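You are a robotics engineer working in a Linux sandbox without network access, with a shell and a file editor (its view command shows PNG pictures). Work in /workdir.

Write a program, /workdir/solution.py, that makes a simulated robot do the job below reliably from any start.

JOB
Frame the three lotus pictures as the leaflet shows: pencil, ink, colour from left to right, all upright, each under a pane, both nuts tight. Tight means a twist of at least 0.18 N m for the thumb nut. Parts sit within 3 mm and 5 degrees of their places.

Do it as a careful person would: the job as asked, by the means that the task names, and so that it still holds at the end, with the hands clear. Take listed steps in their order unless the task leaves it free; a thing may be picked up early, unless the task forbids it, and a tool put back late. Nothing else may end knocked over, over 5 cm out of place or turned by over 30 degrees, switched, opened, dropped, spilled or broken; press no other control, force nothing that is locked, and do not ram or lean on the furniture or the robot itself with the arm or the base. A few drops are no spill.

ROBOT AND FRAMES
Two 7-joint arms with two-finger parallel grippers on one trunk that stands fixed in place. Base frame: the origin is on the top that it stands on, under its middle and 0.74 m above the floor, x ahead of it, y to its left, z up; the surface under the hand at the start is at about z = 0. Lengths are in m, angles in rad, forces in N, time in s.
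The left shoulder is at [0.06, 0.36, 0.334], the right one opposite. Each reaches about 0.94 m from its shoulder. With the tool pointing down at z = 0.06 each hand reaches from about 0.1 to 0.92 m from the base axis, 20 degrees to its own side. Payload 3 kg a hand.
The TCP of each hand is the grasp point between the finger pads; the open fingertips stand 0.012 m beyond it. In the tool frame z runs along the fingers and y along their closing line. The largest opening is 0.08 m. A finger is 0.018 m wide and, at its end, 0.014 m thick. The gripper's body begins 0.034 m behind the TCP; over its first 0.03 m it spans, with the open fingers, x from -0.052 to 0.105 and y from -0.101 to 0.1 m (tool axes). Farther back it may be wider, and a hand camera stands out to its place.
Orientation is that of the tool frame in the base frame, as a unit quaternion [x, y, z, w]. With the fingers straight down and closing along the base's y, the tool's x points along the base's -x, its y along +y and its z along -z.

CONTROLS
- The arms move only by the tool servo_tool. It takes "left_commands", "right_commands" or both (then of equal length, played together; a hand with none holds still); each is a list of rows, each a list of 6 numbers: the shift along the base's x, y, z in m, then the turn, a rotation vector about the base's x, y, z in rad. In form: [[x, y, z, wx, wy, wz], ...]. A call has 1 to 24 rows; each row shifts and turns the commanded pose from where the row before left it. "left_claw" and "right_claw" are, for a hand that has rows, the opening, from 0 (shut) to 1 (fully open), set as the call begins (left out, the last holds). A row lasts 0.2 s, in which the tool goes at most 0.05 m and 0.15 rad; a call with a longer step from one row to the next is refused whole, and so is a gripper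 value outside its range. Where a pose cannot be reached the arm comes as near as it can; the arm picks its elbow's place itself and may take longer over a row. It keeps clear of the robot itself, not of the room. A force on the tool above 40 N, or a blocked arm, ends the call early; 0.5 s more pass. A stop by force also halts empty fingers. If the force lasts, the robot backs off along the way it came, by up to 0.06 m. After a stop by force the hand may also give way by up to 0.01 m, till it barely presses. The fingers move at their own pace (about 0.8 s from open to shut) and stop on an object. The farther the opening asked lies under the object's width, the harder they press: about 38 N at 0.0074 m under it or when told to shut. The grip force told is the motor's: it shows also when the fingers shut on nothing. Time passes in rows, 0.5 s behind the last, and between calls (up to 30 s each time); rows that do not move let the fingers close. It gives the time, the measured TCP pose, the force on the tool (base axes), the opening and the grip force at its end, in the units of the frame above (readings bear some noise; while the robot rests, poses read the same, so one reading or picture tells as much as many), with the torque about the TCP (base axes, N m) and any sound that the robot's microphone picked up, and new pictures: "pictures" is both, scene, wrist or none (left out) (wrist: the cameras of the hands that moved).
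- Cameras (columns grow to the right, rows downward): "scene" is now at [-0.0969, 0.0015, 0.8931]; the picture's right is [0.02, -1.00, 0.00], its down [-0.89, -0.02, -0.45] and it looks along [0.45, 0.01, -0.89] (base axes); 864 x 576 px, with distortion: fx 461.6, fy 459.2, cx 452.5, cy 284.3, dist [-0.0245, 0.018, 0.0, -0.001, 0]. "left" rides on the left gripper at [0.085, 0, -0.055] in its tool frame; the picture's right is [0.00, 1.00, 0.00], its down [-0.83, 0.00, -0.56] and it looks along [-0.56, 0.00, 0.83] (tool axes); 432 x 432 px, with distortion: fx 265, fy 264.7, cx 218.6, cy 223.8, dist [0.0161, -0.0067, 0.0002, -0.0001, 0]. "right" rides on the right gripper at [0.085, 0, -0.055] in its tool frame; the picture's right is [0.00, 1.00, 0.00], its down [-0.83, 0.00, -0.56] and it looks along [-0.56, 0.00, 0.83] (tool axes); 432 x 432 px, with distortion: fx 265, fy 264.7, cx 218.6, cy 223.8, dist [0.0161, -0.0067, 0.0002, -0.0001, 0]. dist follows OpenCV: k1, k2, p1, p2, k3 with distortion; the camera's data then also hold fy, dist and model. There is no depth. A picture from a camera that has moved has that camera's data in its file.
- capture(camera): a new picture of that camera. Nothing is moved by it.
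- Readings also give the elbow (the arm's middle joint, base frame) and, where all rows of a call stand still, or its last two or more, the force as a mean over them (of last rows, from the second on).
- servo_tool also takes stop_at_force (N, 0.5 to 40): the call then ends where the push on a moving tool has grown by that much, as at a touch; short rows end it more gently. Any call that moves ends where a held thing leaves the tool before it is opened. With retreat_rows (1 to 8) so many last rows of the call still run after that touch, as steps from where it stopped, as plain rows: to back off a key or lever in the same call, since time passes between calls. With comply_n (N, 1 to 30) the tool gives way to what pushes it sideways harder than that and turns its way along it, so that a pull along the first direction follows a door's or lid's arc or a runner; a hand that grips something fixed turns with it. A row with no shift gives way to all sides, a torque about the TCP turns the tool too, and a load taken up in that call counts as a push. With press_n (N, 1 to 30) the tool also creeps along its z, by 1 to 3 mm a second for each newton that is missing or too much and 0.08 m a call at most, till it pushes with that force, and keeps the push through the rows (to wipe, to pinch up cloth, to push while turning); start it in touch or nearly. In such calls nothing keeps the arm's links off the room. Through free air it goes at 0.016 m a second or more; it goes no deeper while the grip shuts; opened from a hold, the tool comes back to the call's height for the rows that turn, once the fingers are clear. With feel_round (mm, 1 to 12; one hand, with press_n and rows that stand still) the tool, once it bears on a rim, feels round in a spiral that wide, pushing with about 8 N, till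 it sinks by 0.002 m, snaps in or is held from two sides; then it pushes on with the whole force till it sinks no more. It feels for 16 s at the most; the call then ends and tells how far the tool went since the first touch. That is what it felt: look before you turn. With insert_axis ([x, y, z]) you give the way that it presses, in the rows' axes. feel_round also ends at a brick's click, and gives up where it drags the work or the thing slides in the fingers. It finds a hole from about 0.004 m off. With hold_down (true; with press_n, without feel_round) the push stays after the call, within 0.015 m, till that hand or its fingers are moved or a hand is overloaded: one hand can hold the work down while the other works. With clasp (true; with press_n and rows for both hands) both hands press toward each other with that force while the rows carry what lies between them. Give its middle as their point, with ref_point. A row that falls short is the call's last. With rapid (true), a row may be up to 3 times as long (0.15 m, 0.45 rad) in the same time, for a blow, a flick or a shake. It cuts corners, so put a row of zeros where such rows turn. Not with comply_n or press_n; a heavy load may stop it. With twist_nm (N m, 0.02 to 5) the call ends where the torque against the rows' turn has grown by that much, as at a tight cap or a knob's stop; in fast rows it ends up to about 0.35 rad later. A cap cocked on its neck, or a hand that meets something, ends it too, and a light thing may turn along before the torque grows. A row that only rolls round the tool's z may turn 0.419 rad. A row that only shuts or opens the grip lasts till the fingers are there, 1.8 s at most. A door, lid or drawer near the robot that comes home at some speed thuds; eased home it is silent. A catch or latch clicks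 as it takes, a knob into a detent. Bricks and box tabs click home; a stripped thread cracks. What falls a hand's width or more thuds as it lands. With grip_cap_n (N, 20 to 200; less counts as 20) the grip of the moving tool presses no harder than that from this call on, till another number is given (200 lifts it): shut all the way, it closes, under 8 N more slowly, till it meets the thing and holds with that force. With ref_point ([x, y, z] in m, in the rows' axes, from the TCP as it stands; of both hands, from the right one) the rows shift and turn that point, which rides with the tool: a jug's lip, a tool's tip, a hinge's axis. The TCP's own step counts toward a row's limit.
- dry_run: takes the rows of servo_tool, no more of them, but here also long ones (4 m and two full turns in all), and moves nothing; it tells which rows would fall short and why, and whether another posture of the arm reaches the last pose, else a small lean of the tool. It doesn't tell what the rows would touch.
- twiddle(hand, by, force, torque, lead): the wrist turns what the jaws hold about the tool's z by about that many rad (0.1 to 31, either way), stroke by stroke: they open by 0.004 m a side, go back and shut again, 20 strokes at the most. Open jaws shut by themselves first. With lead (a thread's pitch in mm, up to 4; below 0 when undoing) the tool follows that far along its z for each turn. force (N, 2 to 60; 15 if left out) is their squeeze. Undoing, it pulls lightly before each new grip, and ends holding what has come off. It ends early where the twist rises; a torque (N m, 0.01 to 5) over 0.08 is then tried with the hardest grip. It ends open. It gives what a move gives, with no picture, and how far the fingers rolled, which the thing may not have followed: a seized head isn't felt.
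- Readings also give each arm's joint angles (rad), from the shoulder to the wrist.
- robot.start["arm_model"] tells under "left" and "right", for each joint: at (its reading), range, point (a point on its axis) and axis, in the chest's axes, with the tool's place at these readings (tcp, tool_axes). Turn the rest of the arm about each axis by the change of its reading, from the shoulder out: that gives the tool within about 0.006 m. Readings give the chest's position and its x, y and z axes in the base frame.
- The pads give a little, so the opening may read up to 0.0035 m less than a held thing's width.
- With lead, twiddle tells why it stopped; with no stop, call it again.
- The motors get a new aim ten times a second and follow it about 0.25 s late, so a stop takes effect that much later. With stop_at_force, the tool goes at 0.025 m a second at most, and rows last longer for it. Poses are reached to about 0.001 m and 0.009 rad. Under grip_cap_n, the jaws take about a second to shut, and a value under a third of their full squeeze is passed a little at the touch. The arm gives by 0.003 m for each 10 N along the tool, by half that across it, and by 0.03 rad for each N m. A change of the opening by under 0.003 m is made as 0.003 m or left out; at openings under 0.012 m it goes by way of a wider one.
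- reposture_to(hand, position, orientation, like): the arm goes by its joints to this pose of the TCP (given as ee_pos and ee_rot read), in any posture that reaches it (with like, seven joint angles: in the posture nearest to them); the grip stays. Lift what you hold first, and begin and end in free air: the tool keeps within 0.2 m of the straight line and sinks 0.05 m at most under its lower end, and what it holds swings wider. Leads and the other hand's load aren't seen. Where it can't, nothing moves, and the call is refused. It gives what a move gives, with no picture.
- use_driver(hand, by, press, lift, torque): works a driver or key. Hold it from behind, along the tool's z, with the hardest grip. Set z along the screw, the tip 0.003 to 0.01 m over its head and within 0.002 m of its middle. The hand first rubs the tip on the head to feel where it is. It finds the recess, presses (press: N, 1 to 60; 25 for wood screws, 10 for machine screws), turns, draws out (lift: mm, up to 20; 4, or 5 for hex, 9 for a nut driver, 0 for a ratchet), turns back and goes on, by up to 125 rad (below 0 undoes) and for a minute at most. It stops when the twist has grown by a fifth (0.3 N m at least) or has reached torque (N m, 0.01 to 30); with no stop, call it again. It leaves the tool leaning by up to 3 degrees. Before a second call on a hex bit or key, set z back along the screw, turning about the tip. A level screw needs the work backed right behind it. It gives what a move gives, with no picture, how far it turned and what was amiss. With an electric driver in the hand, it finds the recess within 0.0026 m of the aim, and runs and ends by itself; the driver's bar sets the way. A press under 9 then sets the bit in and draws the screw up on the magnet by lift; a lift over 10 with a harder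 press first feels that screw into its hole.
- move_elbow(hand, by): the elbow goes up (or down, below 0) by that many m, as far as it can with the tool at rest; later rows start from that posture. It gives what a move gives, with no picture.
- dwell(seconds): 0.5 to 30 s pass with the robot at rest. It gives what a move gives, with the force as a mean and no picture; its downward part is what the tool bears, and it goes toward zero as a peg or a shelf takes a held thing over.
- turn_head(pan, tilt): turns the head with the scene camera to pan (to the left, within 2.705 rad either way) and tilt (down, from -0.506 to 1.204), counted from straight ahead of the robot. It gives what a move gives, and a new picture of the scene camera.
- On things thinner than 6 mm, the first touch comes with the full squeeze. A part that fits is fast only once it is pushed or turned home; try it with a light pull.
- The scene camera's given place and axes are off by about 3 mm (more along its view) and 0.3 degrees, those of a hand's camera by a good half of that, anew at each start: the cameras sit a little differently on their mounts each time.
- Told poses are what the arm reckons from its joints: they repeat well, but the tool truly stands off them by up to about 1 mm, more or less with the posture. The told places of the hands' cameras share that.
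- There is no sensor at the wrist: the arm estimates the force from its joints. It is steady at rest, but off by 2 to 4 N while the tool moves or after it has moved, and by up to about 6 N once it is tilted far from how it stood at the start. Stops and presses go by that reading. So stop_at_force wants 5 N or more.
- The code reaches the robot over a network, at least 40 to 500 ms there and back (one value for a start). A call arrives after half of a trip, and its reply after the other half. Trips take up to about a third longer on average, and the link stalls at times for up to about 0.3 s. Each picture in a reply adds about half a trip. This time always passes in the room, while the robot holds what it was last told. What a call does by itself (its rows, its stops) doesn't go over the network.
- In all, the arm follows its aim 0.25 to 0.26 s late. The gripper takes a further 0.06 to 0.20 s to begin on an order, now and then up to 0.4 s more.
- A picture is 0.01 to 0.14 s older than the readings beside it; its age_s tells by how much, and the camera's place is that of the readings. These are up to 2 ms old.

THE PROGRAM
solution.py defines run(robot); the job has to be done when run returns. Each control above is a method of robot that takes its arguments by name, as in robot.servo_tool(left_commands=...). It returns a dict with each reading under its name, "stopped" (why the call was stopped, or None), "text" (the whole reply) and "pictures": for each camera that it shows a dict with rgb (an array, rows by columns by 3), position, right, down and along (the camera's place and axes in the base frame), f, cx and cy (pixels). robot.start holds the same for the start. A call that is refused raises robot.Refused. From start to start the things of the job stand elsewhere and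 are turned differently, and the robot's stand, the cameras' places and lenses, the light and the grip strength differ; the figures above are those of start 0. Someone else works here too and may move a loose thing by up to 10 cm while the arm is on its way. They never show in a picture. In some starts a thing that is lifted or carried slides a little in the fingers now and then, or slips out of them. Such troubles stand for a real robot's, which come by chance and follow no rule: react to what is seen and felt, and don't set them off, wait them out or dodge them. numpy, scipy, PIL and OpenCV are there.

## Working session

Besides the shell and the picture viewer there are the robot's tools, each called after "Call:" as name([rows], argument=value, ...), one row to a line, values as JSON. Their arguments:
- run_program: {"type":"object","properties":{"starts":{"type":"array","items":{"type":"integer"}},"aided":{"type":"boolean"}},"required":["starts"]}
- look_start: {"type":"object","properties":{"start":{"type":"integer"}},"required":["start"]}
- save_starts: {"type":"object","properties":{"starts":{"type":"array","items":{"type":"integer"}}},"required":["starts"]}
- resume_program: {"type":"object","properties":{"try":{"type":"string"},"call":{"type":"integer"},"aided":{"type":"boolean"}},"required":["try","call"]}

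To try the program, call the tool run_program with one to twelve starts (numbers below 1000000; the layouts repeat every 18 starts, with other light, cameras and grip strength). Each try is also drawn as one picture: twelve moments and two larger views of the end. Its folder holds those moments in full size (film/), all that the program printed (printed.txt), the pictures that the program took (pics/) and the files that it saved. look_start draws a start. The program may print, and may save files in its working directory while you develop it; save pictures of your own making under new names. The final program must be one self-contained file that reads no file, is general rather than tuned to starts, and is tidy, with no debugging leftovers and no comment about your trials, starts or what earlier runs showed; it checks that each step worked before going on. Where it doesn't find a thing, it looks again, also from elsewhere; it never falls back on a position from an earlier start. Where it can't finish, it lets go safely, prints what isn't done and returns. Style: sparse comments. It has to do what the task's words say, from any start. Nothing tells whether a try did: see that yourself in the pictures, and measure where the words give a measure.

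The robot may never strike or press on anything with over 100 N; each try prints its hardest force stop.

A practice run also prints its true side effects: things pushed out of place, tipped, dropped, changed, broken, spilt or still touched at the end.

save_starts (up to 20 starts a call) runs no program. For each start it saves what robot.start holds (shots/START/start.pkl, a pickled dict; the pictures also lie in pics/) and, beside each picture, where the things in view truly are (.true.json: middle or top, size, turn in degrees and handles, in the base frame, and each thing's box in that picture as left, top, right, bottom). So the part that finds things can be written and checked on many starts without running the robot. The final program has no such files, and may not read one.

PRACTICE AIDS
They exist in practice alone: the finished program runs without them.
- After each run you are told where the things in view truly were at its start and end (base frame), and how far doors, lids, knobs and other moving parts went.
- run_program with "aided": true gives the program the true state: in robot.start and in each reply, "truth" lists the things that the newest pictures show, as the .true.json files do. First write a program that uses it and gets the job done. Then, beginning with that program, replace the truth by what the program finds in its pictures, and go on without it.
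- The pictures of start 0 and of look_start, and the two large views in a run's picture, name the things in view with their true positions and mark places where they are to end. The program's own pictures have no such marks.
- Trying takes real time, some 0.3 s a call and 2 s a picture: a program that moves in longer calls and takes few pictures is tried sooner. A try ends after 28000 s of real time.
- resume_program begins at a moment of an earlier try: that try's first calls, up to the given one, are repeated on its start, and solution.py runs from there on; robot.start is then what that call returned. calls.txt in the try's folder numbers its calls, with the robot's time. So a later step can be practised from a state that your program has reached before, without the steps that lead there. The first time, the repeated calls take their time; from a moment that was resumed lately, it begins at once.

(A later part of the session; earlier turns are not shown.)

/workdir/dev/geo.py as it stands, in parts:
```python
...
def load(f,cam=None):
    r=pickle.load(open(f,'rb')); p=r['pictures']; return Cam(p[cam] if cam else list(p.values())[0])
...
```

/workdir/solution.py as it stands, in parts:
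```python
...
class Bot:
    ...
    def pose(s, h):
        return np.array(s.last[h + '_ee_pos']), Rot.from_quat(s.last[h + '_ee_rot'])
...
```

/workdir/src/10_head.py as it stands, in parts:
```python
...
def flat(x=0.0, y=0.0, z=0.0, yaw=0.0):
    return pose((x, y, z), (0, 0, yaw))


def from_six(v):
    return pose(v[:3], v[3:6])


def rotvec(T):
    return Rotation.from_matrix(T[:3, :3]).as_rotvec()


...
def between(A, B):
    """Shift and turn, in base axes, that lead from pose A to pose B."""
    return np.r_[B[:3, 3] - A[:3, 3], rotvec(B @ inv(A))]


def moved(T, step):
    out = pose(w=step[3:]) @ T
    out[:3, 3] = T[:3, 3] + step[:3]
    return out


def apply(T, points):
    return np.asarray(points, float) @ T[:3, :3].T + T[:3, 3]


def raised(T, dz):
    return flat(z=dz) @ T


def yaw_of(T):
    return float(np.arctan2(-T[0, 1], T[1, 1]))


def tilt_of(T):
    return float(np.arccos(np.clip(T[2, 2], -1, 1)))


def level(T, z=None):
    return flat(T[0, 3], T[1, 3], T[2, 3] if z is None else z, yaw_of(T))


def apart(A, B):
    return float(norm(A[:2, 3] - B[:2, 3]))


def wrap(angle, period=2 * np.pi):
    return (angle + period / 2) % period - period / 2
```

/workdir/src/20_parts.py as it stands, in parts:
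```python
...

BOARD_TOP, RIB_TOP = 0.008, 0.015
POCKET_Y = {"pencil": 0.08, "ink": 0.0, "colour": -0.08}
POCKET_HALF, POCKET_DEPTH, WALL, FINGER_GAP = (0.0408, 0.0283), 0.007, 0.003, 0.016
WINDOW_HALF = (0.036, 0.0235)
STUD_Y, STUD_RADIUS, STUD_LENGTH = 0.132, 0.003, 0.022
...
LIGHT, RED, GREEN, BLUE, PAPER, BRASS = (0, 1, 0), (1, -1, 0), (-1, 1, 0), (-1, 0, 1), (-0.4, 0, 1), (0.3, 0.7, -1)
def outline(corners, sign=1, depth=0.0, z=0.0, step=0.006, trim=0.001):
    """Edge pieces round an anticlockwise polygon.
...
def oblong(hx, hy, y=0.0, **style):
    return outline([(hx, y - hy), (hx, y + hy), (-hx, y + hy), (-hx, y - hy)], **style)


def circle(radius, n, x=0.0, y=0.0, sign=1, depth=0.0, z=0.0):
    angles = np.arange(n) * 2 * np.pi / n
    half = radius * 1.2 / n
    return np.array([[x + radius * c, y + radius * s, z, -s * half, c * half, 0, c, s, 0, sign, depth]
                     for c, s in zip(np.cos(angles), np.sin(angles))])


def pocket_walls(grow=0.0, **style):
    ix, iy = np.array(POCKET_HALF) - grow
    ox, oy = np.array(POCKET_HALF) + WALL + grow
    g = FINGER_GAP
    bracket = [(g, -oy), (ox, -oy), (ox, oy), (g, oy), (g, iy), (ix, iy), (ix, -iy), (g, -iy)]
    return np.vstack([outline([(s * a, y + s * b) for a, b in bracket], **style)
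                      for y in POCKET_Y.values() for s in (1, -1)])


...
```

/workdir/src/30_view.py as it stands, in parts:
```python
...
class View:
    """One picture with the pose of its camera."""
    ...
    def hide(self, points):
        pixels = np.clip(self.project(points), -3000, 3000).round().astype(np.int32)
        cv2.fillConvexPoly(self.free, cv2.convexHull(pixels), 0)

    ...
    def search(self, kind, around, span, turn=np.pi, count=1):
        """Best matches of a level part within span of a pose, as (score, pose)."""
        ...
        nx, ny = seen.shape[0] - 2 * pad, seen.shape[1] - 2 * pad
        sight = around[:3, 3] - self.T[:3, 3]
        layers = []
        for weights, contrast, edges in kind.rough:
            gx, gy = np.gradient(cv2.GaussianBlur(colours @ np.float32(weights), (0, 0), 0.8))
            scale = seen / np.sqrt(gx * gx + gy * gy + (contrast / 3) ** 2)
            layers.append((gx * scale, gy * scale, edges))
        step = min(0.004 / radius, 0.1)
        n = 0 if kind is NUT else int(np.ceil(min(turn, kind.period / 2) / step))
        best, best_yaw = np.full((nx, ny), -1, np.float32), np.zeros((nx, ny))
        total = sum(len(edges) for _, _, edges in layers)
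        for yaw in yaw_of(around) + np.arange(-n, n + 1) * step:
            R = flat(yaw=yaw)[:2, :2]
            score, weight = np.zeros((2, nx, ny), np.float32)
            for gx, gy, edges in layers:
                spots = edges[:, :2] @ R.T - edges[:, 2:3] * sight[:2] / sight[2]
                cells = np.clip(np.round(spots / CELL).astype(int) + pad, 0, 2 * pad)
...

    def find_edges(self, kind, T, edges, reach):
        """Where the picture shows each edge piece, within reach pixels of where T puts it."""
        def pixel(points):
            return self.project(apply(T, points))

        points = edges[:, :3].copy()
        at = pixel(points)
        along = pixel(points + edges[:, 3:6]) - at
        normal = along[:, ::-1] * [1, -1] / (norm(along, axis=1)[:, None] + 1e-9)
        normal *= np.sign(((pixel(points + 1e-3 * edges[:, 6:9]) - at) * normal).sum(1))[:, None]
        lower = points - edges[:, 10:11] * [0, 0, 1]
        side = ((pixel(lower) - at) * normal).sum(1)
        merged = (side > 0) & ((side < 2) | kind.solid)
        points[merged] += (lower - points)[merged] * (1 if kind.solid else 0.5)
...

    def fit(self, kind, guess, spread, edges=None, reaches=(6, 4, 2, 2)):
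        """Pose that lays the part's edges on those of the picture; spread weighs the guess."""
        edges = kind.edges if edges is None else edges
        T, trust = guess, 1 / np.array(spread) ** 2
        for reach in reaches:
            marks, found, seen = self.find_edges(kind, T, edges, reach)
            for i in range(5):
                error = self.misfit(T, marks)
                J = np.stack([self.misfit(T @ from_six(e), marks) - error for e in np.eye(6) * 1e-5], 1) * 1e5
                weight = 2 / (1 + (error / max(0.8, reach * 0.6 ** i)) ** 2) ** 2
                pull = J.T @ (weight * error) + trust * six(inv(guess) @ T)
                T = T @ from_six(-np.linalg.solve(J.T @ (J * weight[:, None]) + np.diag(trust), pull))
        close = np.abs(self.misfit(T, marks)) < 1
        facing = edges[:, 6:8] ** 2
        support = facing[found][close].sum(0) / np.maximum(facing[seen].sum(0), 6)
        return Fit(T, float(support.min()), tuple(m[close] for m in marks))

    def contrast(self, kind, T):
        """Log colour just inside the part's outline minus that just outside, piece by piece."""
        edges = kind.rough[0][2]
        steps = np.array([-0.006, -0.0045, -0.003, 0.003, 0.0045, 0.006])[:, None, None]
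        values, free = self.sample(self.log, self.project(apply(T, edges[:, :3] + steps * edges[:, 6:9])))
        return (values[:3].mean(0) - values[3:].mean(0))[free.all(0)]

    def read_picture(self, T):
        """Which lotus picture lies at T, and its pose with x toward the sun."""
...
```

View /workdir/pics/a.png

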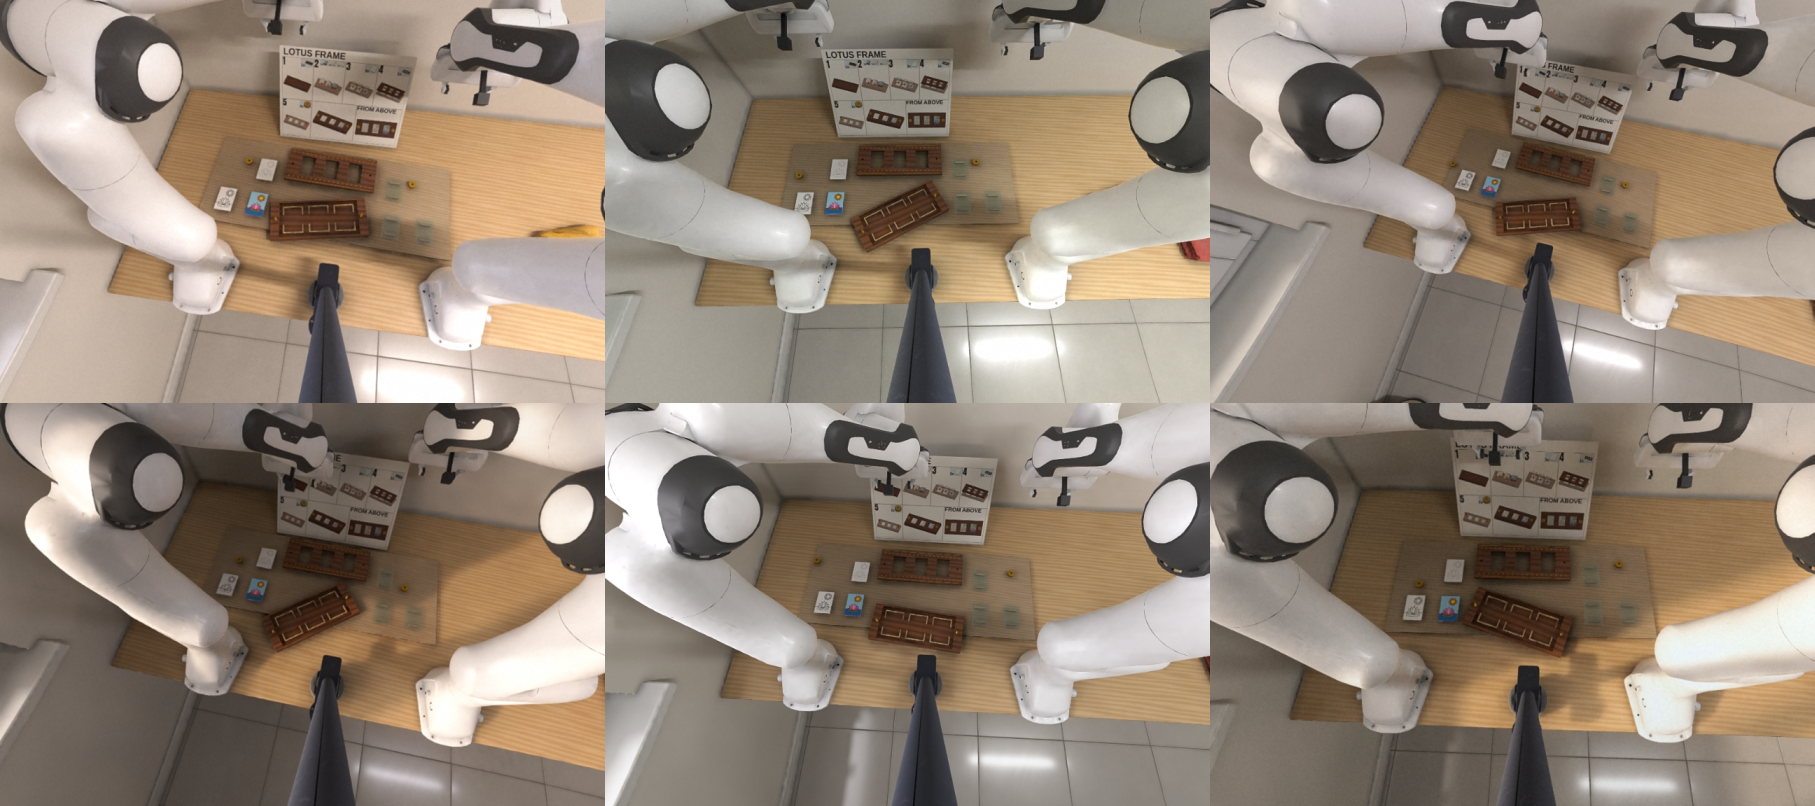

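```bash
cd /workdir && python - <<'E'
s=open('src/20_parts.py').read()
i=s.index('def pocket_walls')
s=s[:i]+'''def pocket_walls(filled=(), grow=0.0, **style):
    ix, iy = np.array(POCKET_HALF) - grow
    ox, oy = np.array(POCKET_HALF) + WALL + grow
    g = FINGER_GAP
    bracket = [(g, -oy), (ox, -oy), (ox, oy), (g, oy), (g, iy), (ix, iy), (ix, -iy), (g, -iy)]
    edges = np.vstack([outline([(s * a, y + s * b) for a, b in bracket], **style)
                       for y in POCKET_Y.values() for s in (1, -1)])
    for name in filled:
        edges = edges[(abs(edges[:, :2] - [0, POCKET_Y[name]]) > [ix + 1e-4, iy + 1e-4]).any(1)]
    return edges


def mirrored(*blocks):
    return [(a * x, b * y, *rest) for x, y, *rest in blocks for a in {1, np.sign(-x) or 1} for b in {1, np.sign(-y) or 1}]


@dataclass(eq=False)
class Kind:
    name: str
    half: tuple
    thick: float
    top: float           # height of the top face where the part is laid out
    blocks: list         # its shape: (x, y, half x, half y, top)
    rough: list          # (colour weights, least contrast, edges) for the search
    colour: tuple = None  # colour weights and edges for the fit
    edges: np.ndarray = None
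    solid: bool = False  # side faces look like the top, so the silhouette counts


@dataclass(eq=False)
class Part:
    kind: Kind
    T: np.ndarray
    name: str = ""

    def gap(self, points):
        """How far the nearest of the points stays beside or above the part."""
        local, blocks = apply(inv(self.T), points)[:, None], np.array(self.kind.blocks)
        beside = abs(local[..., :2] - blocks[:, :2])
        beside = norm(beside, axis=2) - blocks[:, 2] if self.kind is NUT else (beside - blocks[:, 2:4]).max(2)
        return float(np.maximum(beside, local[..., 2] - blocks[:, 4]).min())


def back_holding(pictures):
    """The frame back with these pictures in their pockets."""
    rough = [(LIGHT, 0.15, pocket_walls(pictures, 0.0012, step=0.02)), (RED, 0.1, oblong(*FRAME_HALF, step=0.02))]
    blocks = mirrored((0, 0, *FRAME_HALF, -POCKET_DEPTH), (0.0517, 0, 0.0108, 0.15, 0), (0, 0.137, 0.0625, 0.013, 0),
                      (0, STUD_Y, STUD_RADIUS, STUD_RADIUS, STUD_LENGTH),
                      *[(0.03, y, 0.014, WALL / 2, 0) for y in (0.0298, 0.0502, 0.1098)])
    return Kind("back", FRAME_HALF, 0.019, BOARD_TOP + 0.019, blocks, rough,
                LIGHT, pocket_walls(pictures, depth=POCKET_DEPTH))


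BOARD = Kind("board", (0.16, 0.4), BOARD_TOP, BOARD_TOP,
             [(0, 0, 0.16, 0.4, 0)]
             + [(FRONT_REST, y, 0.05, 0.003, RIB_TOP - BOARD_TOP) for y in (-0.12, -0.04, 0.04, 0.12)]
             + [(x + dx, s * y, 0.003, 0.017, RIB_TOP - BOARD_TOP) for s in (1, -1) for dx in (0.025, -0.025)
                for x, y in ((0.045, 0.215), (-0.085, 0.215), (-0.085, 0.32))],
             [(BLUE, 0.06, oblong(0.16, 0.4, step=0.02))])
LEAFLET = Kind("leaflet", (0.2, 0.3), 0, 0, [(0, 0, 0.2, 0.3, 0)], [])
BACK = back_holding(())
FRONT = Kind("front", FRAME_HALF, 0.010, RIB_TOP + 0.010,
             mirrored((0.0492, 0, 0.0133, 0.15, 0), (0, 0.04, 0.04, 0.0165, 0), (0, 0.1267, 0.04, 0.0233, 0)),
             [(RED, 0.1, np.vstack([oblong(*FRAME_HALF, step=0.02)]
                                   + [oblong(*WINDOW_HALF, y, sign=-1, step=0.012) for y in POCKET_Y.values()]))],
             LIGHT, np.vstack([circle(0.0022, 8, s * 0.047, i * 0.015) for s in (1, -1) for i in range(-9, 10)]
                              + [circle(0.0035, 12, 0, s * STUD_Y, sign=-1) for s in (1, -1)]))
PICTURE = Kind("picture", SHEET_HALF, 0.004, RIB_TOP + 0.004, [(0, 0, *SHEET_HALF, 0)],
               [(PAPER, 0.15, oblong(*SHEET_HALF, step=0.008))], PAPER, oblong(*SHEET_HALF, depth=0.004))
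PANE = Kind("pane", SHEET_HALF, 0.003, RIB_TOP + 0.003, [(0, 0, *SHEET_HALF, 0)],
            [(GREEN, 0.04, oblong(*SHEET_HALF, step=0.005))], GREEN, oblong(*SHEET_HALF, depth=0.003), True)
NUT = Kind("nut", (0.013, 0.013), 0.013, BOARD_TOP + 0.013, [(0, 0, 0.013, 0.013, 0)],
           [(BRASS, 0.25, circle(0.013, 24, z=-0.0045))],
           BRASS, np.vstack([circle(0.0128, 36, depth=0.009), circle(0.003, 16, sign=-1)]), True)
'''
s=s.replace('WINDOW_HALF = (0.036, 0.0235)','FRAME_HALF, WINDOW_HALF, SHEET_HALF = (0.0625, 0.15), (0.036, 0.0235), (0.04, 0.0275)')
s=s.replace('BOARD_TOP, RIB_TOP = 0.008, 0.015\n','BOARD_TOP, RIB_TOP = 0.008, 0.015\nBACK_REST, FRONT_REST = -0.085, 0.08  # along the board\'s x: its bare field and its long ribs\n')
open('src/20_parts.py','w').write(s)
s=open('src/30_view.py').read()
s=s.replace('kind.period / 2','np.pi / 2')
open('src/30_view.py','w').write(s)
E
cat > src/40_arm.py <<'E'
# ---------------------------------------------------------------- arms

DOWN = pose(w=(0, np.pi, 0))
TIP = np.array([-0.0088, 0, 0.0124])  # the fingertips' lowest edge when the tool leans
FINGER = np.array([(0, 0.0124), (0.010, 0.0124), (0.016, -0.007), (0.06, -0.034)])  # outward, along the tool
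WIDEST, TRAVEL_HEIGHT, LEAN = 0.08, 0.095, 0.5


class Setback(Exception):
    """A step did not work out and needs a fresh look."""


def hand_at(x=0.0, y=0.0, z=0.0, yaw=0.0, lean=LEAN):
    """Tool pose that puts the fingertips' lowest edge at x, y, z of the turned frame."""
    return flat(yaw=yaw) @ pose((x, y, z), (0, lean, 0)) @ DOWN @ pose(-TIP)


def grid(xs, ys, zs):
    return np.stack(np.meshgrid(xs, ys, zs), -1).reshape(-1, 3)


def hand_points(opening):
    profile = np.vstack([np.linspace(a, b, int(norm(b - a) / 0.003) + 2) for a, b in zip(FINGER, FINGER[1:])])
    fingers = [(x, s * (opening / 2 + y), z) for y, z in profile for s in (1, -1) for x in np.linspace(-1, 1, 5) * TIP[0]]
    body = grid(np.linspace(-0.04, 0.04, 15), np.linspace(-0.102, 0.102, 36), [-0.034])
    wrist = grid([-0.052], [-0.05, 0, 0.05], [-0.04, -0.1, -0.2, -0.3])
    return np.vstack([fingers, body, wrist])


class Link:
    """The robot and its latest readings."""

    def __init__(self, robot):
        self.robot, self.readings = robot, dict(robot.start)

    def __call__(self, control, **arguments):
        try:
            reply = getattr(self.robot, control)(**arguments)
        except self.robot.Refused as refusal:
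            raise Setback(f"{control} was refused: {refusal}") from None
        self.readings.update(reply)
        DEV.note(control, arguments, reply)  # DEV
        return reply


class Arm:
    def __init__(self, link, side):
        self.link, self.side, self.sign = link, side, 1 if side == "left" else -1
        self.shoulder = np.array([0.06, 0.36 * self.sign, 0.334])
        self.aim = self.tool
        self.mount = inv(self.tool) @ View(link.readings["pictures"][side]).told
        self.mount_error = np.eye(4)
        self.calibrated = False
        self.load = None

    def read(self, name):
        return self.link.readings[f"{self.side}_{name}"]

    @property
    def tool(self):
        return pose(self.read("ee_pos"), Rotation.from_quat(self.read("ee_rot")).as_rotvec())

    def slack(self, T):
        """Room left, in m, before the arm is folded, stretched or wound up too far at this tool pose."""
        inward = apply(inv(T), self.shoulder)
        stretch = np.hypot(norm(inward[:2]) - 0.088, inward[2] + 0.21)
        out = apply(T, (0, 0, -0.21)) - self.shoulder
        wound = self.sign * (self.heading(T) - np.arctan2(out[1], out[0]))
        return min(stretch - 0.232, 0.69 - stretch, 0.1 * (1.9 - wound), 0.1 * (3.4 + wound))

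    def heading(self, T):
        return wrap(yaw_of(T) + self.sign * 1.2) - self.sign * 1.2

    def unfolded(self, T):
        """T, pushed away from the shoulder as far as the arm needs."""
        for push in np.arange(0, 0.15, 0.005):
            out = T[:2, 3] - self.shoulder[:2]
            pushed = flat(*(push * out / norm(out))) @ T
            if self.slack(pushed) >= 0:
                return pushed
        return T

    def eye_on(self, T, distance, lean=LEAN):
        """Tool pose from which the hand's camera looks at T."""
        camera = level(T) @ pose(w=(0, lean, 0)) @ DOWN @ self.mount
        camera[:3, 3] = T[:3, 3] - distance * camera[:3, 2]
        return self.unfolded(camera @ inv(self.mount))

    def move(self, *goals, step=0.04, opening=None, rest=0, **options):
        """Goes straight from pose to pose; tells why it was stopped, if it was."""
        rows, at = [], self.aim
        for goal in goals:
            way = between(at, goal)
            n = int(max(norm(way[:3]) / step, norm(way[3:]) / min(0.14, 10 * step))) + 1
            rows, at = rows + [(way / n).tolist()] * n, goal
        rows += [[0.0] * 6] * rest
        if opening is not None:
            options[f"{self.side}_claw"] = min(opening / WIDEST, 1)
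        for i in range(0, len(rows), 24):
            stopped = self.link("servo_tool", **{f"{self.side}_commands": rows[i:i + 24]}, **options)["stopped"]
            if stopped:
                self.aim = self.tool
                return stopped
        self.aim = at if norm(between(at, self.tool)[:3]) < 0.003 else self.tool
        return None

    def go(self, *goals, **options):
        stopped = self.move(*goals, **options)
        if stopped or norm(between(goals[-1], self.tool)[:3]) > 0.006:
            raise Setback(f"the {self.side} hand did not arrive ({stopped or 'out of reach'})")

    def travel(self, goal, height=TRAVEL_HEIGHT, step=0.04, **options):
        """Up to at least height, across, and down to the goal."""
        up, over = (raised(T, max(0, height - T[2, 3])) for T in (self.aim, goal))
        turn = self.heading(over) - self.heading(up)
        shift, tilt = between(up, over)[:3], rotvec(flat(yaw=-turn) @ over @ inv(up))
        n = int(max(norm(shift) / step, np.hypot(turn, norm(tilt)) / 0.13)) + 1
        across = [moved(moved(up, np.r_[shift, tilt] * t), np.r_[np.zeros(5), turn * t]) for t in np.linspace(0, 1, n + 1)]
        self.go(up, *map(self.unfolded, across[1:-1]), over, goal, step=step, **options)

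    def touch(self, goal, force=7.0):
        """Creeps toward the goal; tells whether something was met."""
        return self.move(goal, step=0.002, stop_at_force=force) is not None

    def line_up(self, goal, points, tolerance):
        """Hops onto the goal until the points, given in the tool's frame, are within tolerance sideways."""
        aim = goal
        for attempt in range(8):
            self.go(raised(aim, 0.006))
            self.go(aim, step=0.0013)
            miss = abs(apply(self.tool, points) - apply(goal, points))[:, :2].max()
            DEV.log("   hop", between(self.tool, goal) * 1e3, "%.2f" % (miss * 1e3))  # DEV
            if miss < tolerance * (1 + attempt / 8):
                return
            aim = moved(aim, 0.7 * between(self.tool, goal))

    def set_opening(self, opening, force=20):
        self.move(opening=opening, rest=1, grip_cap_n=force)
        return self.read("width")

    def look(self):
        view = View(self.link("capture", camera=self.side)["pictures"][self.side], self.mount_error)
        view.tool, half = view.told @ inv(self.mount), self.read("width") / 2
        for s in (1, -1):
            for piece in (((-0.002, 0.014), (0.011, 0.014), (-0.002, -0.009), (0.018, -0.009)),
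                          ((0.002, -0.009), (0.018, -0.006), (0.011, -0.036), (0.06, -0.036))):
                view.hide(apply(view.tool, [(x, s * (half + y), z) for y, z in piece for x in (-0.012, 0.012)]))
        DEV.keep(view)  # DEV
        return view

    def park(self):
        rest = flat(0.42, 0.38 * self.sign, 0.36) @ DOWN
        if norm(between(self.aim, rest)) > 0.01:
            self.travel(rest, 0.14)
E
cat > src/05_dev.py <<'E'
import pickle, time
import numpy as np
np.set_printoptions(precision=2, suppress=True, linewidth=200)
class DEV:
    calls = 0; views = 0; truth = {}; out = None; t = 0
    @classmethod
    def log(c, *a):
        if c.out is None: c.out = open('log.txt', 'w')
        print('[%d v%d %.0fs]' % (c.calls, c.views, c.t), *a, file=c.out, flush=True)
    @classmethod
    def note(c, control, args, r):
        c.calls += 1; c.t = r.get('time_s', c.t)
        if r.get('stopped') or control not in ('servo_tool', 'capture') or 'press_n' in args:
            h = args.get('hand') or ('left' if 'left_commands' in args else 'right')
            c.log('   ', control, h, np.array(r[h + '_ee_pos']) * 1e3, 'F', r[h + '_ft_force'], 'T', r[h + '_ft_torque'], 'w', r[h + '_width'], (r.get('stopped') or '')[:150])
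            if control != 'servo_tool' or 'press_n' in args: c.log('     ', [l for l in r['text'].split('\n') if not l.startswith(('left_', 'right_', 'time', 'chest', 'head'))])
        for h in ('left', 'right'):
            if h + '_elbow' in r and abs(r[h + '_elbow'][1]) > 0.45: c.log('ELBOW', h, r[h + '_elbow'], r[h + '_joint angles'])
    @classmethod
    def keep(c, v):
        c.views += 1
        pickle.dump(dict(lens={k: x for k, x in v.lens.items() if k != 'rgb'}, png=cv2.imencode('.png', v.lens['rgb'])[1], T=v.T, free=np.packbits(v.free), tool=getattr(v, 'tool', None)), open('v%03d.pkl' % c.views, 'wb'))
E
cat > build.py <<'E'
import glob,sys
final='final' in sys.argv
fs=[f for f in sorted(glob.glob('/workdir/src/[0-9]*.py')) if not(final and 'dev' in f)]+[a for a in sys.argv[1:] if a.endswith('.py')]
s='\n\n'.join(open(f).read() for f in fs)
if final: s=''.join(l for l in s.splitlines(True) if not l.rstrip().endswith('# DEV'))
open('/workdir/solution.py','w').write(s); compile(s,'solution.py','exec'); print(len(s.splitlines()),'lines')
E
grep -n "def grip" -A25 runs/004_start14/solution.py | head -5; sed -n '/def run/,$p' runs/004_start14/solution.py; tail -25 runs/004_start14/printed.txt | cut -c1-220; df -h . | tail -1
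```

```text
def run(robot):
    b = Bot(robot)
    T = {}
    for t in robot.start['truth']:
        T.setdefault(t['name'], []).append(t)
    c = lambda n, i=0: np.array(T[n][i]['centre'])
    B = c('frame back'); B[2] = 0.02
    F = c('frame front')
    for h, s in (('left', 1), ('right', -1)):
        b.go(h, ([0.4, s*0.36, 0.33], None))
    b.snap('scene', 'scene0')
    for h, s in (('left', 1), ('right', -1)):
        i = 0
        for P, d, yaw, pitch in [(B, 0.25, 0, 0.5), (B, 0.17, 0, 0.5), (B + [0, 0.08, 0], 0.14, 0, 0.5), (B + [0, -0.08, 0], 0.14, 0, 0.5), (B, 0.17, 0, 0), (B, 0.17, -0.8, 0), (B, 0.17, -1.57, 0), (B, 0.17, -2.3, 0), (B, 0.17, -3.1, 0), (B, 0.19, -1.57, 0.5),
                                 (F, 0.17, -1.57, 0), (F, 0.17, -0.8, 0), (F, 0.17, 0, 0), (F - [0.03, 0, 0], 0.17, 0, 0.4)]:
            b.go(h, b.view(h, P, d, s * yaw, pitch), still=1); b.snap(h, f'{h}{i:02d}'); i += 1
            print('    ', b.last[h + '_joint angles'])
        P = c('pencil picture') + [0.065, 0.05, 0] if s > 0 else c('acrylic pane') + [0.065, -0.0, 0]
        for pitch in (0, 0.3, 0.5, 0.7):
            b.go(h, (np.r_[P[:2], 0.04], tool(0, pitch)))
            b.go(h, (np.r_[P[:2], 0.015], None), step=0.002, stop_at_force=7)
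            if pitch == 0: print(b.last['text'])
            b.go(h, (np.r_[P[:2], 0.04], None))
        print('small steps')
        for d in ([0.0003, 0, 0], [0.0003, 0, 0], [-0.0003, 0, 0], [-0.0003, 0, 0], [0, 0.0003, 0], [0, -0.0003, 0], [0, 0, -0.0003], [0, 0, -0.0003], [0, 0, 0], [0, 0, 0]):
            b.last = robot.servo_tool(**{h + '_commands': [d + [0, 0, 0]]}); b.say(h, str(d))
        P = c('pencil picture') if s > 0 else c('acrylic pane')
        R = tool(np.radians(T['pencil picture'][0]['yaw'] + 90), 0.5)
        g = np.r_[P[0] - 0.002, P[1], 0.0145] - R.apply([-0.009, 0, 0.012])
        b.go(h, (g + [0, 0, 0.03], R), still=1); b.snap(h, h + '_hover')
        b.go(h, (g, R), step=0.01); b.snap(h, h + '_at')
        b.go(h, claw=0.0, still=7, grip_cap_n=20); b.snap(h, h + '_shut')
        print(b.last['text'])
        b.go(h, (g + [0, 0, 0.05], R), step=0.015); b.snap(h, h + '_up')
        b.go(h, (np.r_[B[0], B[1] + 0.08, g[2] + 0.05], R), step=0.03)
        b.go(h, (np.r_[B[0] - 0.004, B[1] + 0.08, g[2] + 0.012], R), step=0.015); b.snap(h, h + '_over')
        b.go(h, (np.r_[B[0] - 0.004, B[1] + 0.08, g[2] - 0.002], R), step=0.0015, stop_at_force=6); b.snap(h, h + '_down')
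        b.go(h, claw=0.062 / 0.08, still=4); b.snap(h, h + '_open')
        b.go(h, (np.r_[B[0], B[1] + 0.08, g[2] + 0.05], R), step=0.015); b.snap(h, h + '_after')
        b.go(h, ([0.4, s*0.36, 0.33], tool()))
left_ft_torque: [0.06, -0.07, -0.03]
left_width: 0.0619
left_grip_force: 0.0
left_joint angles: [0.216, -0.668, -0.197, 2.688, -0.138, 1.117, 0.119]
left_elbow: [-0.066, 0.4039, 0.6318]
right_ee_pos: [0.3756, -0.1401, 0.0292]
right_ee_rot: [0.0, 0.969, 0.0, -0.249]
right_ft_force: [2.1, -2.1, 0.5]
right_mean force: [2.16, -2.22, 0.55]
right_ft_torque: [0.22, 0.31, -0.06]
right_width: 0.054
right_grip_force: 17.4
right_joint angles: [0.251, 0.415, 0.257, 2.438, 0.197, 0.754, 0.335]
right_elbow: [0.249, -0.2899, 0.5909]
right joints allow a turn about the tool's z of: [1.92, -4.887]
chest position: [0.0001, 0.0001, 0.3341]
chest axes: [[1.0, 0.0, 0.0], [0.0, 1.0, 0.0], [0.0, 0.0, 1.0]]
head pan, tilt: [0.295, 1.134]
 right t 140.9 [0.3764, -0.1397, 0.0797] F [1.0, -1.9, -2.9] T [0.08, 0.36, -0.13] w 0.054 16.8 None
 right t 143.8 [0.2511, 0.1565, 0.0792] F [0.8, -0.7, -4.4] T [-0.05, 0.36, 0.03] w 0.054 16.6 None
 right t 145.0 [0.2469, 0.1554, 0.042] F [1.9, -1.7, -1.5] T [0.14, 0.3, -0.08] w 0.054 16.6 None
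 right t 146.6 [0.2474, 0.1564, 0.0391] F [1.4, -1.4, -2.0] T [0.16, 0.39, -0.13] w 0.054 17.1 stopped in row 4 (right hand): the force on the tool changed by as much as was asked; the commanded pose now lies on the row'
 right t 148.3 [0.2466, 0.1555, 0.0391] F [2.3, -1.5, -2.7] T [0.13, 0.52, -0.12] w 0.0622 0.1 None
 right t 149.6 [0.2515, 0.1564, 0.0796] F [1.2, -0.5, -4.1] T [0.03, 0.38, -0.17] w 0.0622 0.2 None
 right t 153.2 [0.3992, -0.3603, 0.3297] F [0.5, -0.3, -1.2] T [0.11, 0.17, -0.11] w 0.0622 0.0 None
/dev/vda        252G  1.6G   80G   2% /
```

```bash
cd /workdir && python - <<'E'
s=open('src/30_view.py').read()
s=s.replace('''    def contrast(self, kind, T):''','''    def locate(self, kind, guess, span=0.02, turn=0.15):
        """Fit of a part that rests near the guess, or None."""
        for _, T in self.search(kind, guess, (span, span), turn, 1 + 2 * (span > 0.03)):
            fit = self.fit(kind, T, [0.01, 0.01, 0.01, 0.15, 0.15, 1e-4 if kind is NUT else 0.1], (9, 6, 4, 2, 2))
            for top in np.array([0, BOARD_TOP, RIB_TOP, BACK.top]) + kind.thick:
                if abs(fit.T[2, 3] - top) < 0.003 and tilt_of(fit.T) * max(kind.half) < 0.0018:
                    guess = level(fit.T, top)
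                    fit = self.fit(kind, guess, [0.005, 0.005, 2e-4, 2e-3, 2e-3, 1e-4 if kind is NUT else 0.1], (4, 2, 2))
                    break
            if fit.support > 0.65:
                return fit
            DEV.log("   weak", kind.name, six(fit.T) * 1e3, "%.2f" % fit.support)  # DEV
        return None

    def contrast(self, kind, T):''')
s=s.replace('''    def fit(self, kind, guess, spread, edges=None, reaches=(6, 4, 2, 2)):''','''    def fit(self, kind, guess, spread, reaches=(6, 4, 2, 2)):''')
s=s.replace('''        edges = kind.edges if edges is None else edges
        T, trust''','''        T, trust''')
s=s.replace('self.find_edges(kind, T, edges, reach)','self.find_edges(kind, T, reach)').replace('facing = edges[:, 6:8]','facing = kind.edges[:, 6:8]')
s=s.replace('def find_edges(self, kind, T, edges, reach):','def find_edges(self, kind, T, reach):').replace('''        points = edges[:, :3].copy()''','''        edges = kind.edges
        points = edges[:, :3].copy()''')
open('src/30_view.py','w').write(s)
E
cat > src/50_bench.py <<'E'
# ---------------------------------------------------------------- where things are

LEAST_SCORE = {"board": 0.25, "back": 0.5, "front": 0.5, "picture": 0.7, "pane": 0.6, "nut": 0.65}


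def footprint(kind, margin=0.0, z=0.0):
    hx, hy = np.array(kind.half) + margin
    return grid(np.linspace(-hx, hx, int(hx / 0.0025) + 1), np.linspace(-hy, hy, int(hy / 0.0025) + 1), [z])


def covers(part, T, margin=0.0):
    return bool((abs(apply(inv(part.T), T[:3, 3])[:2]) < np.array(part.kind.half) + margin).all())


class Bench:
    """Keeps track of the parts."""

    def __init__(self, link, arms):
        self.link, self.arms = link, arms
        self.scene_shift = np.zeros(2)
        self.board = self.back = self.front = None
        self.loose = []
        self.pictures, self.panes, self.closed, self.nuts = [], [], False, []

    def others(self, part):
        leaflet = Part(LEAFLET, self.board.T @ pose((0.17, 0, -BOARD_TOP), (0, -1, 0)) @ flat(0.15))
        return [p for p in (self.board, leaflet, self.back, self.front, *self.loose) if p is not part]

    def survey(self):
        for arm in self.arms:
            arm.park()
        view = View(self.link("capture", camera="scene")["pictures"]["scene"])
        view.T = flat(*self.scene_shift) @ view.T
        DEV.keep(view)  # DEV

        def find(kind, span, count=1, turn=np.pi):
            matches = view.search(kind, flat(0.33, 0, kind.top), span, turn, count)
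            DEV.log("  scene", kind.name, *["%.2f (%d %d %d)" % (s, *T[:2, 3] * 1e3, np.degrees(yaw_of(T))) for s, T in matches])  # DEV
            return [Part(kind, T) for score, T in matches if score > LEAST_SCORE[kind.name]]

        self.board, = find(BOARD, (0.1, 0.2), turn=0.25)
        self.front, = find(FRONT, (0.22, 0.3))
        if self.closed:
            self.back.T = level(self.front.T, BACK.top)
        else:
            self.back, = find(back_holding(self.pictures), (0.22, 0.3))
        self.loose = []
        for kind, count in ((PICTURE, 5), (NUT, 4), (PANE, 10)):
            for part in find(kind, (0.24, 0.58), count):
                if any(covers(other, part.T) for other in (self.back, self.front, *self.loose)):
                    continue
                if kind is PICTURE:
                    part.name, part.T = view.read_picture(part.T)
                self.loose.append(part)
        DEV.log("survey", *["%s (%d %d)" % (p.name or p.kind.name, *p.T[:2, 3] * 1e3) for p in self.loose])  # DEV

    def sight(self, arm, part, eye, span=0.02, **options):
        """Updates the part's pose from a picture that the hand takes at eye."""
        arm.travel(eye, rest=1, **options)
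        view = arm.look()
        fit = view.locate(part.kind, part.T, span)
        if not fit:
            raise Setback(f"the {part.kind.name} is not where it was")
        DEV.log("  sight", arm.side, part.kind.name, six(fit.T) * 1e3, "moved", between(part.T, fit.T) * 1e3, "%.2f" % fit.support)  # DEV
        part.T = fit.T
        return view, fit

    def calibrate(self, arm):
        """Finds how the hand's camera sits on its mount, from several views of the frame."""
        if arm.calibrated:
            return
        frame = self.front if self.closed else self.back
        surveyed, (x, y, z) = frame.T, frame.T[:3, 3]
        shots = [self.sight(arm, frame, arm.eye_on(flat(max(x, 0.24), y, z, arm.sign * yaw), distance, lean))
                 for distance, yaw, lean in ((0.22, 0, LEAN), (0.19, -1.2, LEAN), (0.17, -2.1, 0),
                                             (0.17, -0.8, 0), (0.17, 0.4, 0), (0.16, 0, LEAN))]

        def misfit(x):
            errors = [x[:3] / 0.003, x[3:6] / 0.005, [(x[8] - frame.kind.top) / 0.002]]
            for view, fit in shots:
                view.T = view.told @ from_six(x[:6])
                errors.append(view.misfit(from_six(x[6:]), fit.marks) * 0.3)
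            return np.concatenate(errors)

        best = least_squares(misfit, np.r_[np.zeros(6), six(frame.T)], x_scale=0.001)
        DEV.log("calibrate", arm.side, best.x * 1e3, "res %.2f" % (best.fun.std() / 0.3))  # DEV
        if best.fun.std() > 0.3:
            raise Setback("the frame moved while it was looked at")
        arm.mount_error, arm.calibrated, frame.T = from_six(best.x[:6]), True, from_six(best.x[6:])
        shift = between(surveyed, frame.T)[:2]
        if not self.scene_shift.any():
            self.scene_shift = shift
            for part in self.others(frame):
                part.T = flat(*shift) @ part.T

    def free_spot(self, part, wish, margin):
        """The free place on the board that is nearest to the wish."""
        points = footprint(part.kind, margin, 0.002 - part.kind.thick)
        steps = np.arange(-12, 13) * 0.01
        for shift in sorted(grid(steps, steps, [0]), key=norm):
            T = flat(*shift) @ wish
            if covers(self.board, T, -part.kind.half[0]) and all(p.gap(apply(T, points)) > 0 for p in self.others(part)):
                return T
        raise Setback(f"no free place for the {part.kind.name}")
E
cat > src/60_job.py <<'E'
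# ---------------------------------------------------------------- the job

@dataclass
class Grip:
    hand: np.ndarray  # the tool's pose in the part's frame
    width: float
    opening: float
    force: float


def grips(kind):
    """Ways to hold a part, best first."""
    if kind in (PICTURE, PANE):
        return [Grip(hand_at(FINGER_GAP - 0.0012 - POCKET_DEPTH / np.tan(lean), 0, -0.0003 - kind.thick, yaw, lean),
                     0.055, opening, 20)
                for lean in (LEAN, 0.6, 0.7) for yaw in (0, np.pi) for opening in (0.064, 0.061)]
    if kind is FRONT:
        return [Grip(hand_at(0.012, y, -0.008, yaw, lean), 0.033, 0.046, 200)
                for lean in (0.3, 0.0) for yaw in (0, np.pi) for y in (0.04, -0.04)]
    if kind is NUT:
        return [Grip(hand_at(-TIP[0], 0, -0.0105, yaw, 0), 0.026, 0.036, 20)
                for yaw in sorted(np.arange(-5, 7) * np.pi / 6, key=abs)]
    return [Grip(hand_at(0.034, y, -0.006, yaw, 0), 0.0234, 0.036, 200) for yaw in (0, np.pi) for y in (0.04, -0.04)]


class Job:
    def __init__(self, robot):
        self.link = Link(robot)
        self.arms = [Arm(self.link, "left"), Arm(self.link, "right")]
        self.bench = Bench(self.link, self.arms)

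    def engage(self, arm):
        for other in self.arms:
            if other is not arm:
                other.park()
        self.bench.calibrate(arm)
        return arm

    def plan(self, part, target, arms):
        """An arm and a grip that take the part to its target, and what is in the fingers' way."""
        options = []
        for grip in grips(part.kind):
            for arm in sorted(arms, key=lambda a: -a.sign * part.T[1, 3]):
                if min(arm.slack(raised(T @ grip.hand, dz)) for T in (part.T, target) for dz in (0, 0.04)) < 0:
                    continue
                points = apply(part.T @ grip.hand, hand_points(grip.opening))
                gap, nearest = min(((p.gap(points), p) for p in self.bench.others(part)), key=lambda g: g[0])
                if gap > 0.002:
                    return arm, grip, None
                options.append((gap, arm, grip, nearest))
        if not options:
            raise Setback(f"the {part.kind.name} is out of reach")
        gap, arm, grip, nearest = max(options, key=lambda o: o[0])
        DEV.log("  tight", part.kind.name, nearest.kind.name, gap)  # DEV
        return arm, grip, nearest if gap < 0.0005 else None

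    def pick(self, arm, part, grip):
        self.bench.sight(arm, part, arm.eye_on(part.T @ flat(yaw=yaw_of(grip.hand)), 0.19), opening=WIDEST)
        self.bench.sight(arm, part, raised(part.T @ grip.hand, 0.035), 0.008, height=0)
        goal = part.T @ grip.hand
        arm.go(raised(goal, 0.022), opening=grip.opening, grip_cap_n=grip.force, step=0.01, rest=1)
        arm.touch(goal)
        if arm.tool[2, 3] - goal[2, 3] > 0.002:
            raise Setback(f"something is in the way of the {part.kind.name}")
        DEV.log("  at grip", between(goal, arm.tool) * 1e3)  # DEV
        width = arm.set_opening(0, grip.force)
        DEV.log("  shut", between(goal, arm.tool) * 1e3, width, arm.read("grip_force"))  # DEV
        if abs(width - grip.width + 0.001) > 0.003:
            raise Setback(f"the grip missed the {part.kind.name}")
        arm.load, arm.hold = part, inv(arm.tool) @ part.T

    def carry(self, arm, goal, floor):
        """Takes the load to the goal, its underside no lower than floor on the way."""
        hand = goal @ inv(arm.hold)
        arm.go(raised(arm.aim, 0.01), step=0.005)
        arm.travel(hand, floor + arm.load.kind.thick + hand[2, 3] - goal[2, 3], step=0.02, rest=1)

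    def check_hold(self, arm):
        """Measures how the load sits in the fingers, and blanks it out of the view that is returned."""
        view, kind = arm.look(), arm.load.kind
        fit = view.fit(kind, view.tool @ arm.hold, [0.005, 0.002, 0.002, 0.02, 0.1, 0.02], (9, 6, 4, 2, 2))
        DEV.log("  hold", six(inv(view.tool @ arm.hold) @ fit.T) * 1e3, "%.2f" % fit.support, len(fit.marks[0]))  # DEV
        if fit.support < 0.6:
            raise Setback(f"the {kind.name} is not seen in the hand")
        arm.hold = inv(view.tool) @ fit.T
        view.hide(apply(fit.T, footprint(kind, 0.003)))
        return view

    def release(self, arm, grip):
        arm.load.T, arm.load = arm.tool @ arm.hold, None
        arm.set_opening(grip.width + 0.005, grip.force)
        arm.go(raised(arm.aim, 0.012), step=0.004)

    def shift(self, part, spot):
        arm, grip, _ = self.plan(part, spot, self.arms)
        self.pick(self.engage(arm), part, grip)
        self.carry(arm, raised(spot, 0.025), 0.033)
        self.check_hold(arm)
        arm.go(raised(spot @ inv(arm.hold), 0.008), step=0.006)
        arm.touch(raised(spot @ inv(arm.hold), -0.01))
        self.release(arm, grip)

    def insert(self, part, seat, depth):
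        """Sets a part into its seat on the frame back, which it has to sink into by depth."""
        back = self.bench.back
        arm, grip, blocker = self.plan(part, back.T @ seat, self.arms)
        DEV.log("INSERT", part.kind.name, part.name, arm.side, blocker and blocker.kind.name)  # DEV
        self.engage(arm)
        self.bench.sight(arm, back, arm.unfolded(raised(back.T @ seat @ grip.hand, 0.06)), opening=WIDEST)
        self.pick(arm, part, grip)
        self.carry(arm, raised(back.T @ seat, 0.038), 0.06)
        for attempt in range(4):
            view = self.check_hold(arm)
            fit = view.fit(back.kind, back.T, [0.003, 0.003, 2e-4, 2e-3, 2e-3, 0.02])
            DEV.log("  back again", between(back.T, fit.T) * 1e3, "%.2f" % fit.support, len(fit.marks[0]))  # DEV
            goal = back.T @ seat @ inv(arm.hold)
            corners = [(0, s * STUD_Y, 0) if part.kind is FRONT else (s * 0.04, s * 0.0275, 0) for s in (1, -1)]
            arm.line_up(raised(goal, depth + 0.0015), apply(arm.hold, corners), 0.0003)
            arm.touch(raised(arm.aim, -depth - 0.0055), 6)
            short = arm.tool[2, 3] - goal[2, 3]
            DEV.log("  seated", between(goal, arm.tool) * 1e3)  # DEV
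            if short < 0.0015:
                break
            arm.look()  # DEV
            arm.go(raised(goal, 0.038), step=0.006, rest=1)
        self.release(arm, grip)
        arm.travel(arm.unfolded(raised(goal, 0.06)), rest=1)
        view = arm.look()
        fit = view.fit(part.kind, back.T @ seat, [0.005, 0.005, 0.005, 0.1, 0.1, 0.1])
        DEV.log("  after", six(inv(back.T @ seat) @ fit.T) * 1e3, "%.2f" % fit.support)  # DEV
        if part in self.bench.loose:
            self.bench.loose.remove(part)

    def run(self):
        bench = self.bench
        for arm in self.arms:
            arm.go(raised(arm.aim, 0.04))
        bench.survey()
        self.engage(self.arms[0])
        home = bench.board.T @ flat(BACK_REST, 0, BACK.thick)
        if apart(home, bench.back.T) > 0.015 or abs(yaw_of(inv(home) @ bench.back.T)) > 0.1:
            self.shift(bench.back, bench.free_spot(bench.back, home, 0.01))
        home = bench.board.T @ flat(FRONT_REST, 0, FRONT.top - BOARD_TOP)
        if apart(home, bench.front.T) > 0.02:
            self.shift(bench.front, bench.free_spot(bench.front, home, 0.005))
        for name, y in POCKET_Y.items():
            self.insert(next(p for p in bench.loose if p.name == name), flat(0, y, -0.003), 0.007)
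            bench.pictures.append(name)
            bench.back.kind = back_holding(bench.pictures)
        for name, y in POCKET_Y.items():
            self.insert(next(p for p in bench.loose if p.kind is PANE), flat(0, y, 0), 0.003)
        self.insert(bench.front, flat(z=FRONT.thick), STUD_LENGTH)


def run(robot):
    Job(robot).run()
E
python build.py
```

```text
817 lines
```

Call:
run_program(starts=[2,7])

```text
start 2: the program ran to its end; ended at 391 s after 272 calls; force stops 0; side effects: none; picture: runs/006_start2/film.png
truly, at the start (base frame, m): frame back middle [0.258, 0.035, 0.029], turned -91.0 degrees; pencil picture middle [0.392, 0.247, 0.017], turned -91.0 degrees; acrylic pane middle [0.384, -0.183, 0.017], turned -91.0 degrees; ink picture middle [0.264, 0.355, 0.017], turned -91.0 degrees; acrylic pane middle [0.252, -0.285, 0.017], turned -91.0 degrees; colour picture middle [0.262, 0.25, 0.017], turned -91.0 degrees; acrylic pane middle [0.254, -0.18, 0.017], turned -91.0 degrees; frame front middle [0.423, 0.031, 0.02], turned -91.0 degrees; thumb nut middle [0.348, 0.38, 0.015], turned 79.0 degrees; thumb nut middle [0.37, -0.327, 0.015], turned 20.0 degrees; framing leaflet middle [0.623, -0.037, 0.133], turned -90.0 degrees; framing board middle [0.343, 0.033, 0.008], turned -91.0 degrees
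truly, at the end (base frame, m): frame back middle [0.259, 0.035, 0.029], turned -91.0 degrees; pencil picture middle [0.26, 0.116, 0.022], turned -91.0 degrees; acrylic pane middle [0.257, -0.045, 0.026], turned -91.0 degrees; ink picture middle [0.259, 0.035, 0.022], turned -91.0 degrees; acrylic pane middle [0.259, 0.036, 0.026], turned -91.0 degrees; colour picture middle [0.256, -0.046, 0.022], turned -91.0 degrees; acrylic pane middle [0.26, 0.115, 0.026], turned -91.0 degrees; frame front middle [0.258, 0.036, 0.032], turned -91.0 degrees; thumb nut middle [0.348, 0.38, 0.015], turned 79.0 degrees; thumb nut middle [0.37, -0.327, 0.015], turned 20.0 degrees; framing board middle [0.343, 0.033, 0.008], turned -91.0 degrees; framing leaflet middle [0.623, -0.037, 0.133], turned -90.0 degrees

start 7: the program crashed; ended at 374 s after 219 calls; force stops 0; side effects: frame pane1 is still touched; picture: runs/006_start7/film.png
truly, at the start (base frame, m): frame back middle [0.212, 0.092, 0.029], turned 128.0 degrees; pencil picture middle [0.4, 0.295, 0.017], turned -90.0 degrees; acrylic pane middle [0.4, -0.135, 0.017], turned -90.0 degrees; ink picture middle [0.27, 0.4, 0.017], turned -90.0 degrees; acrylic pane middle [0.27, -0.24, 0.017], turned -90.0 degrees; colour picture middle [0.27, 0.295, 0.017], turned -90.0 degrees; acrylic pane middle [0.27, -0.135, 0.017], turned -90.0 degrees; frame front middle [0.435, 0.08, 0.02], turned -90.0 degrees; thumb nut middle [0.373, 0.389, 0.015], turned -2.0 degrees; thumb nut middle [0.376, -0.203, 0.015], turned -38.0 degrees; framing leaflet middle [0.625, 0.08, 0.133], turned -90.0 degrees; framing board middle [0.355, 0.08, 0.008], turned -90.0 degrees
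truly, at the end (base frame, m): frame back middle [0.27, 0.081, 0.029], turned 90.0 degrees; pencil picture middle [0.271, 0.162, 0.022], turned -90.0 degrees; acrylic pane middle [0.27, 0.161, 0.026], turned -90.0 degrees; ink picture middle [0.271, 0.082, 0.022], turned -90.0 degrees; acrylic pane middle [0.271, 0.001, 0.063], turned -90.0 degrees; colour picture middle [0.271, 0.002, 0.022], turned -90.0 degrees; acrylic pane middle [0.271, 0.081, 0.026], turned -90.0 degrees; frame front middle [0.435, 0.08, 0.02], turned -90.0 degrees; thumb nut middle [0.373, 0.389, 0.015], turned -2.0 degrees; thumb nut middle [0.376, -0.203, 0.015], turned -38.0 degrees; framing board middle [0.355, 0.08, 0.008], turned -90.0 degrees; framing leaflet middle [0.625, 0.08, 0.133], turned -90.0 degrees
Traceback (most recent call last):
  File "solution.py", line 817, in run
    Job(robot).run()
    ~~~~~~~~~~~~~~^^
  File "solution.py", line 812, in run
    self.insert(next(p for p in bench.loose if p.kind is PANE), flat(0, y, 0), 0.003)
    ~~~~~~~~~~~^^^^^^^^^^^^^^^^^^^^^^^^^^^^^^^^^^^^^^^^^^^^^^^^^^^^^^^^^^^^^^^^^^^^^^
  File "solution.py", line 774, in insert
    view = self.check_hold(arm)
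  File "solution.py", line 745, in check_hold
    raise Setback(f"the {kind.name} is not seen in the hand")
<run_path>.Setback: the pane is not seen in the hand
```

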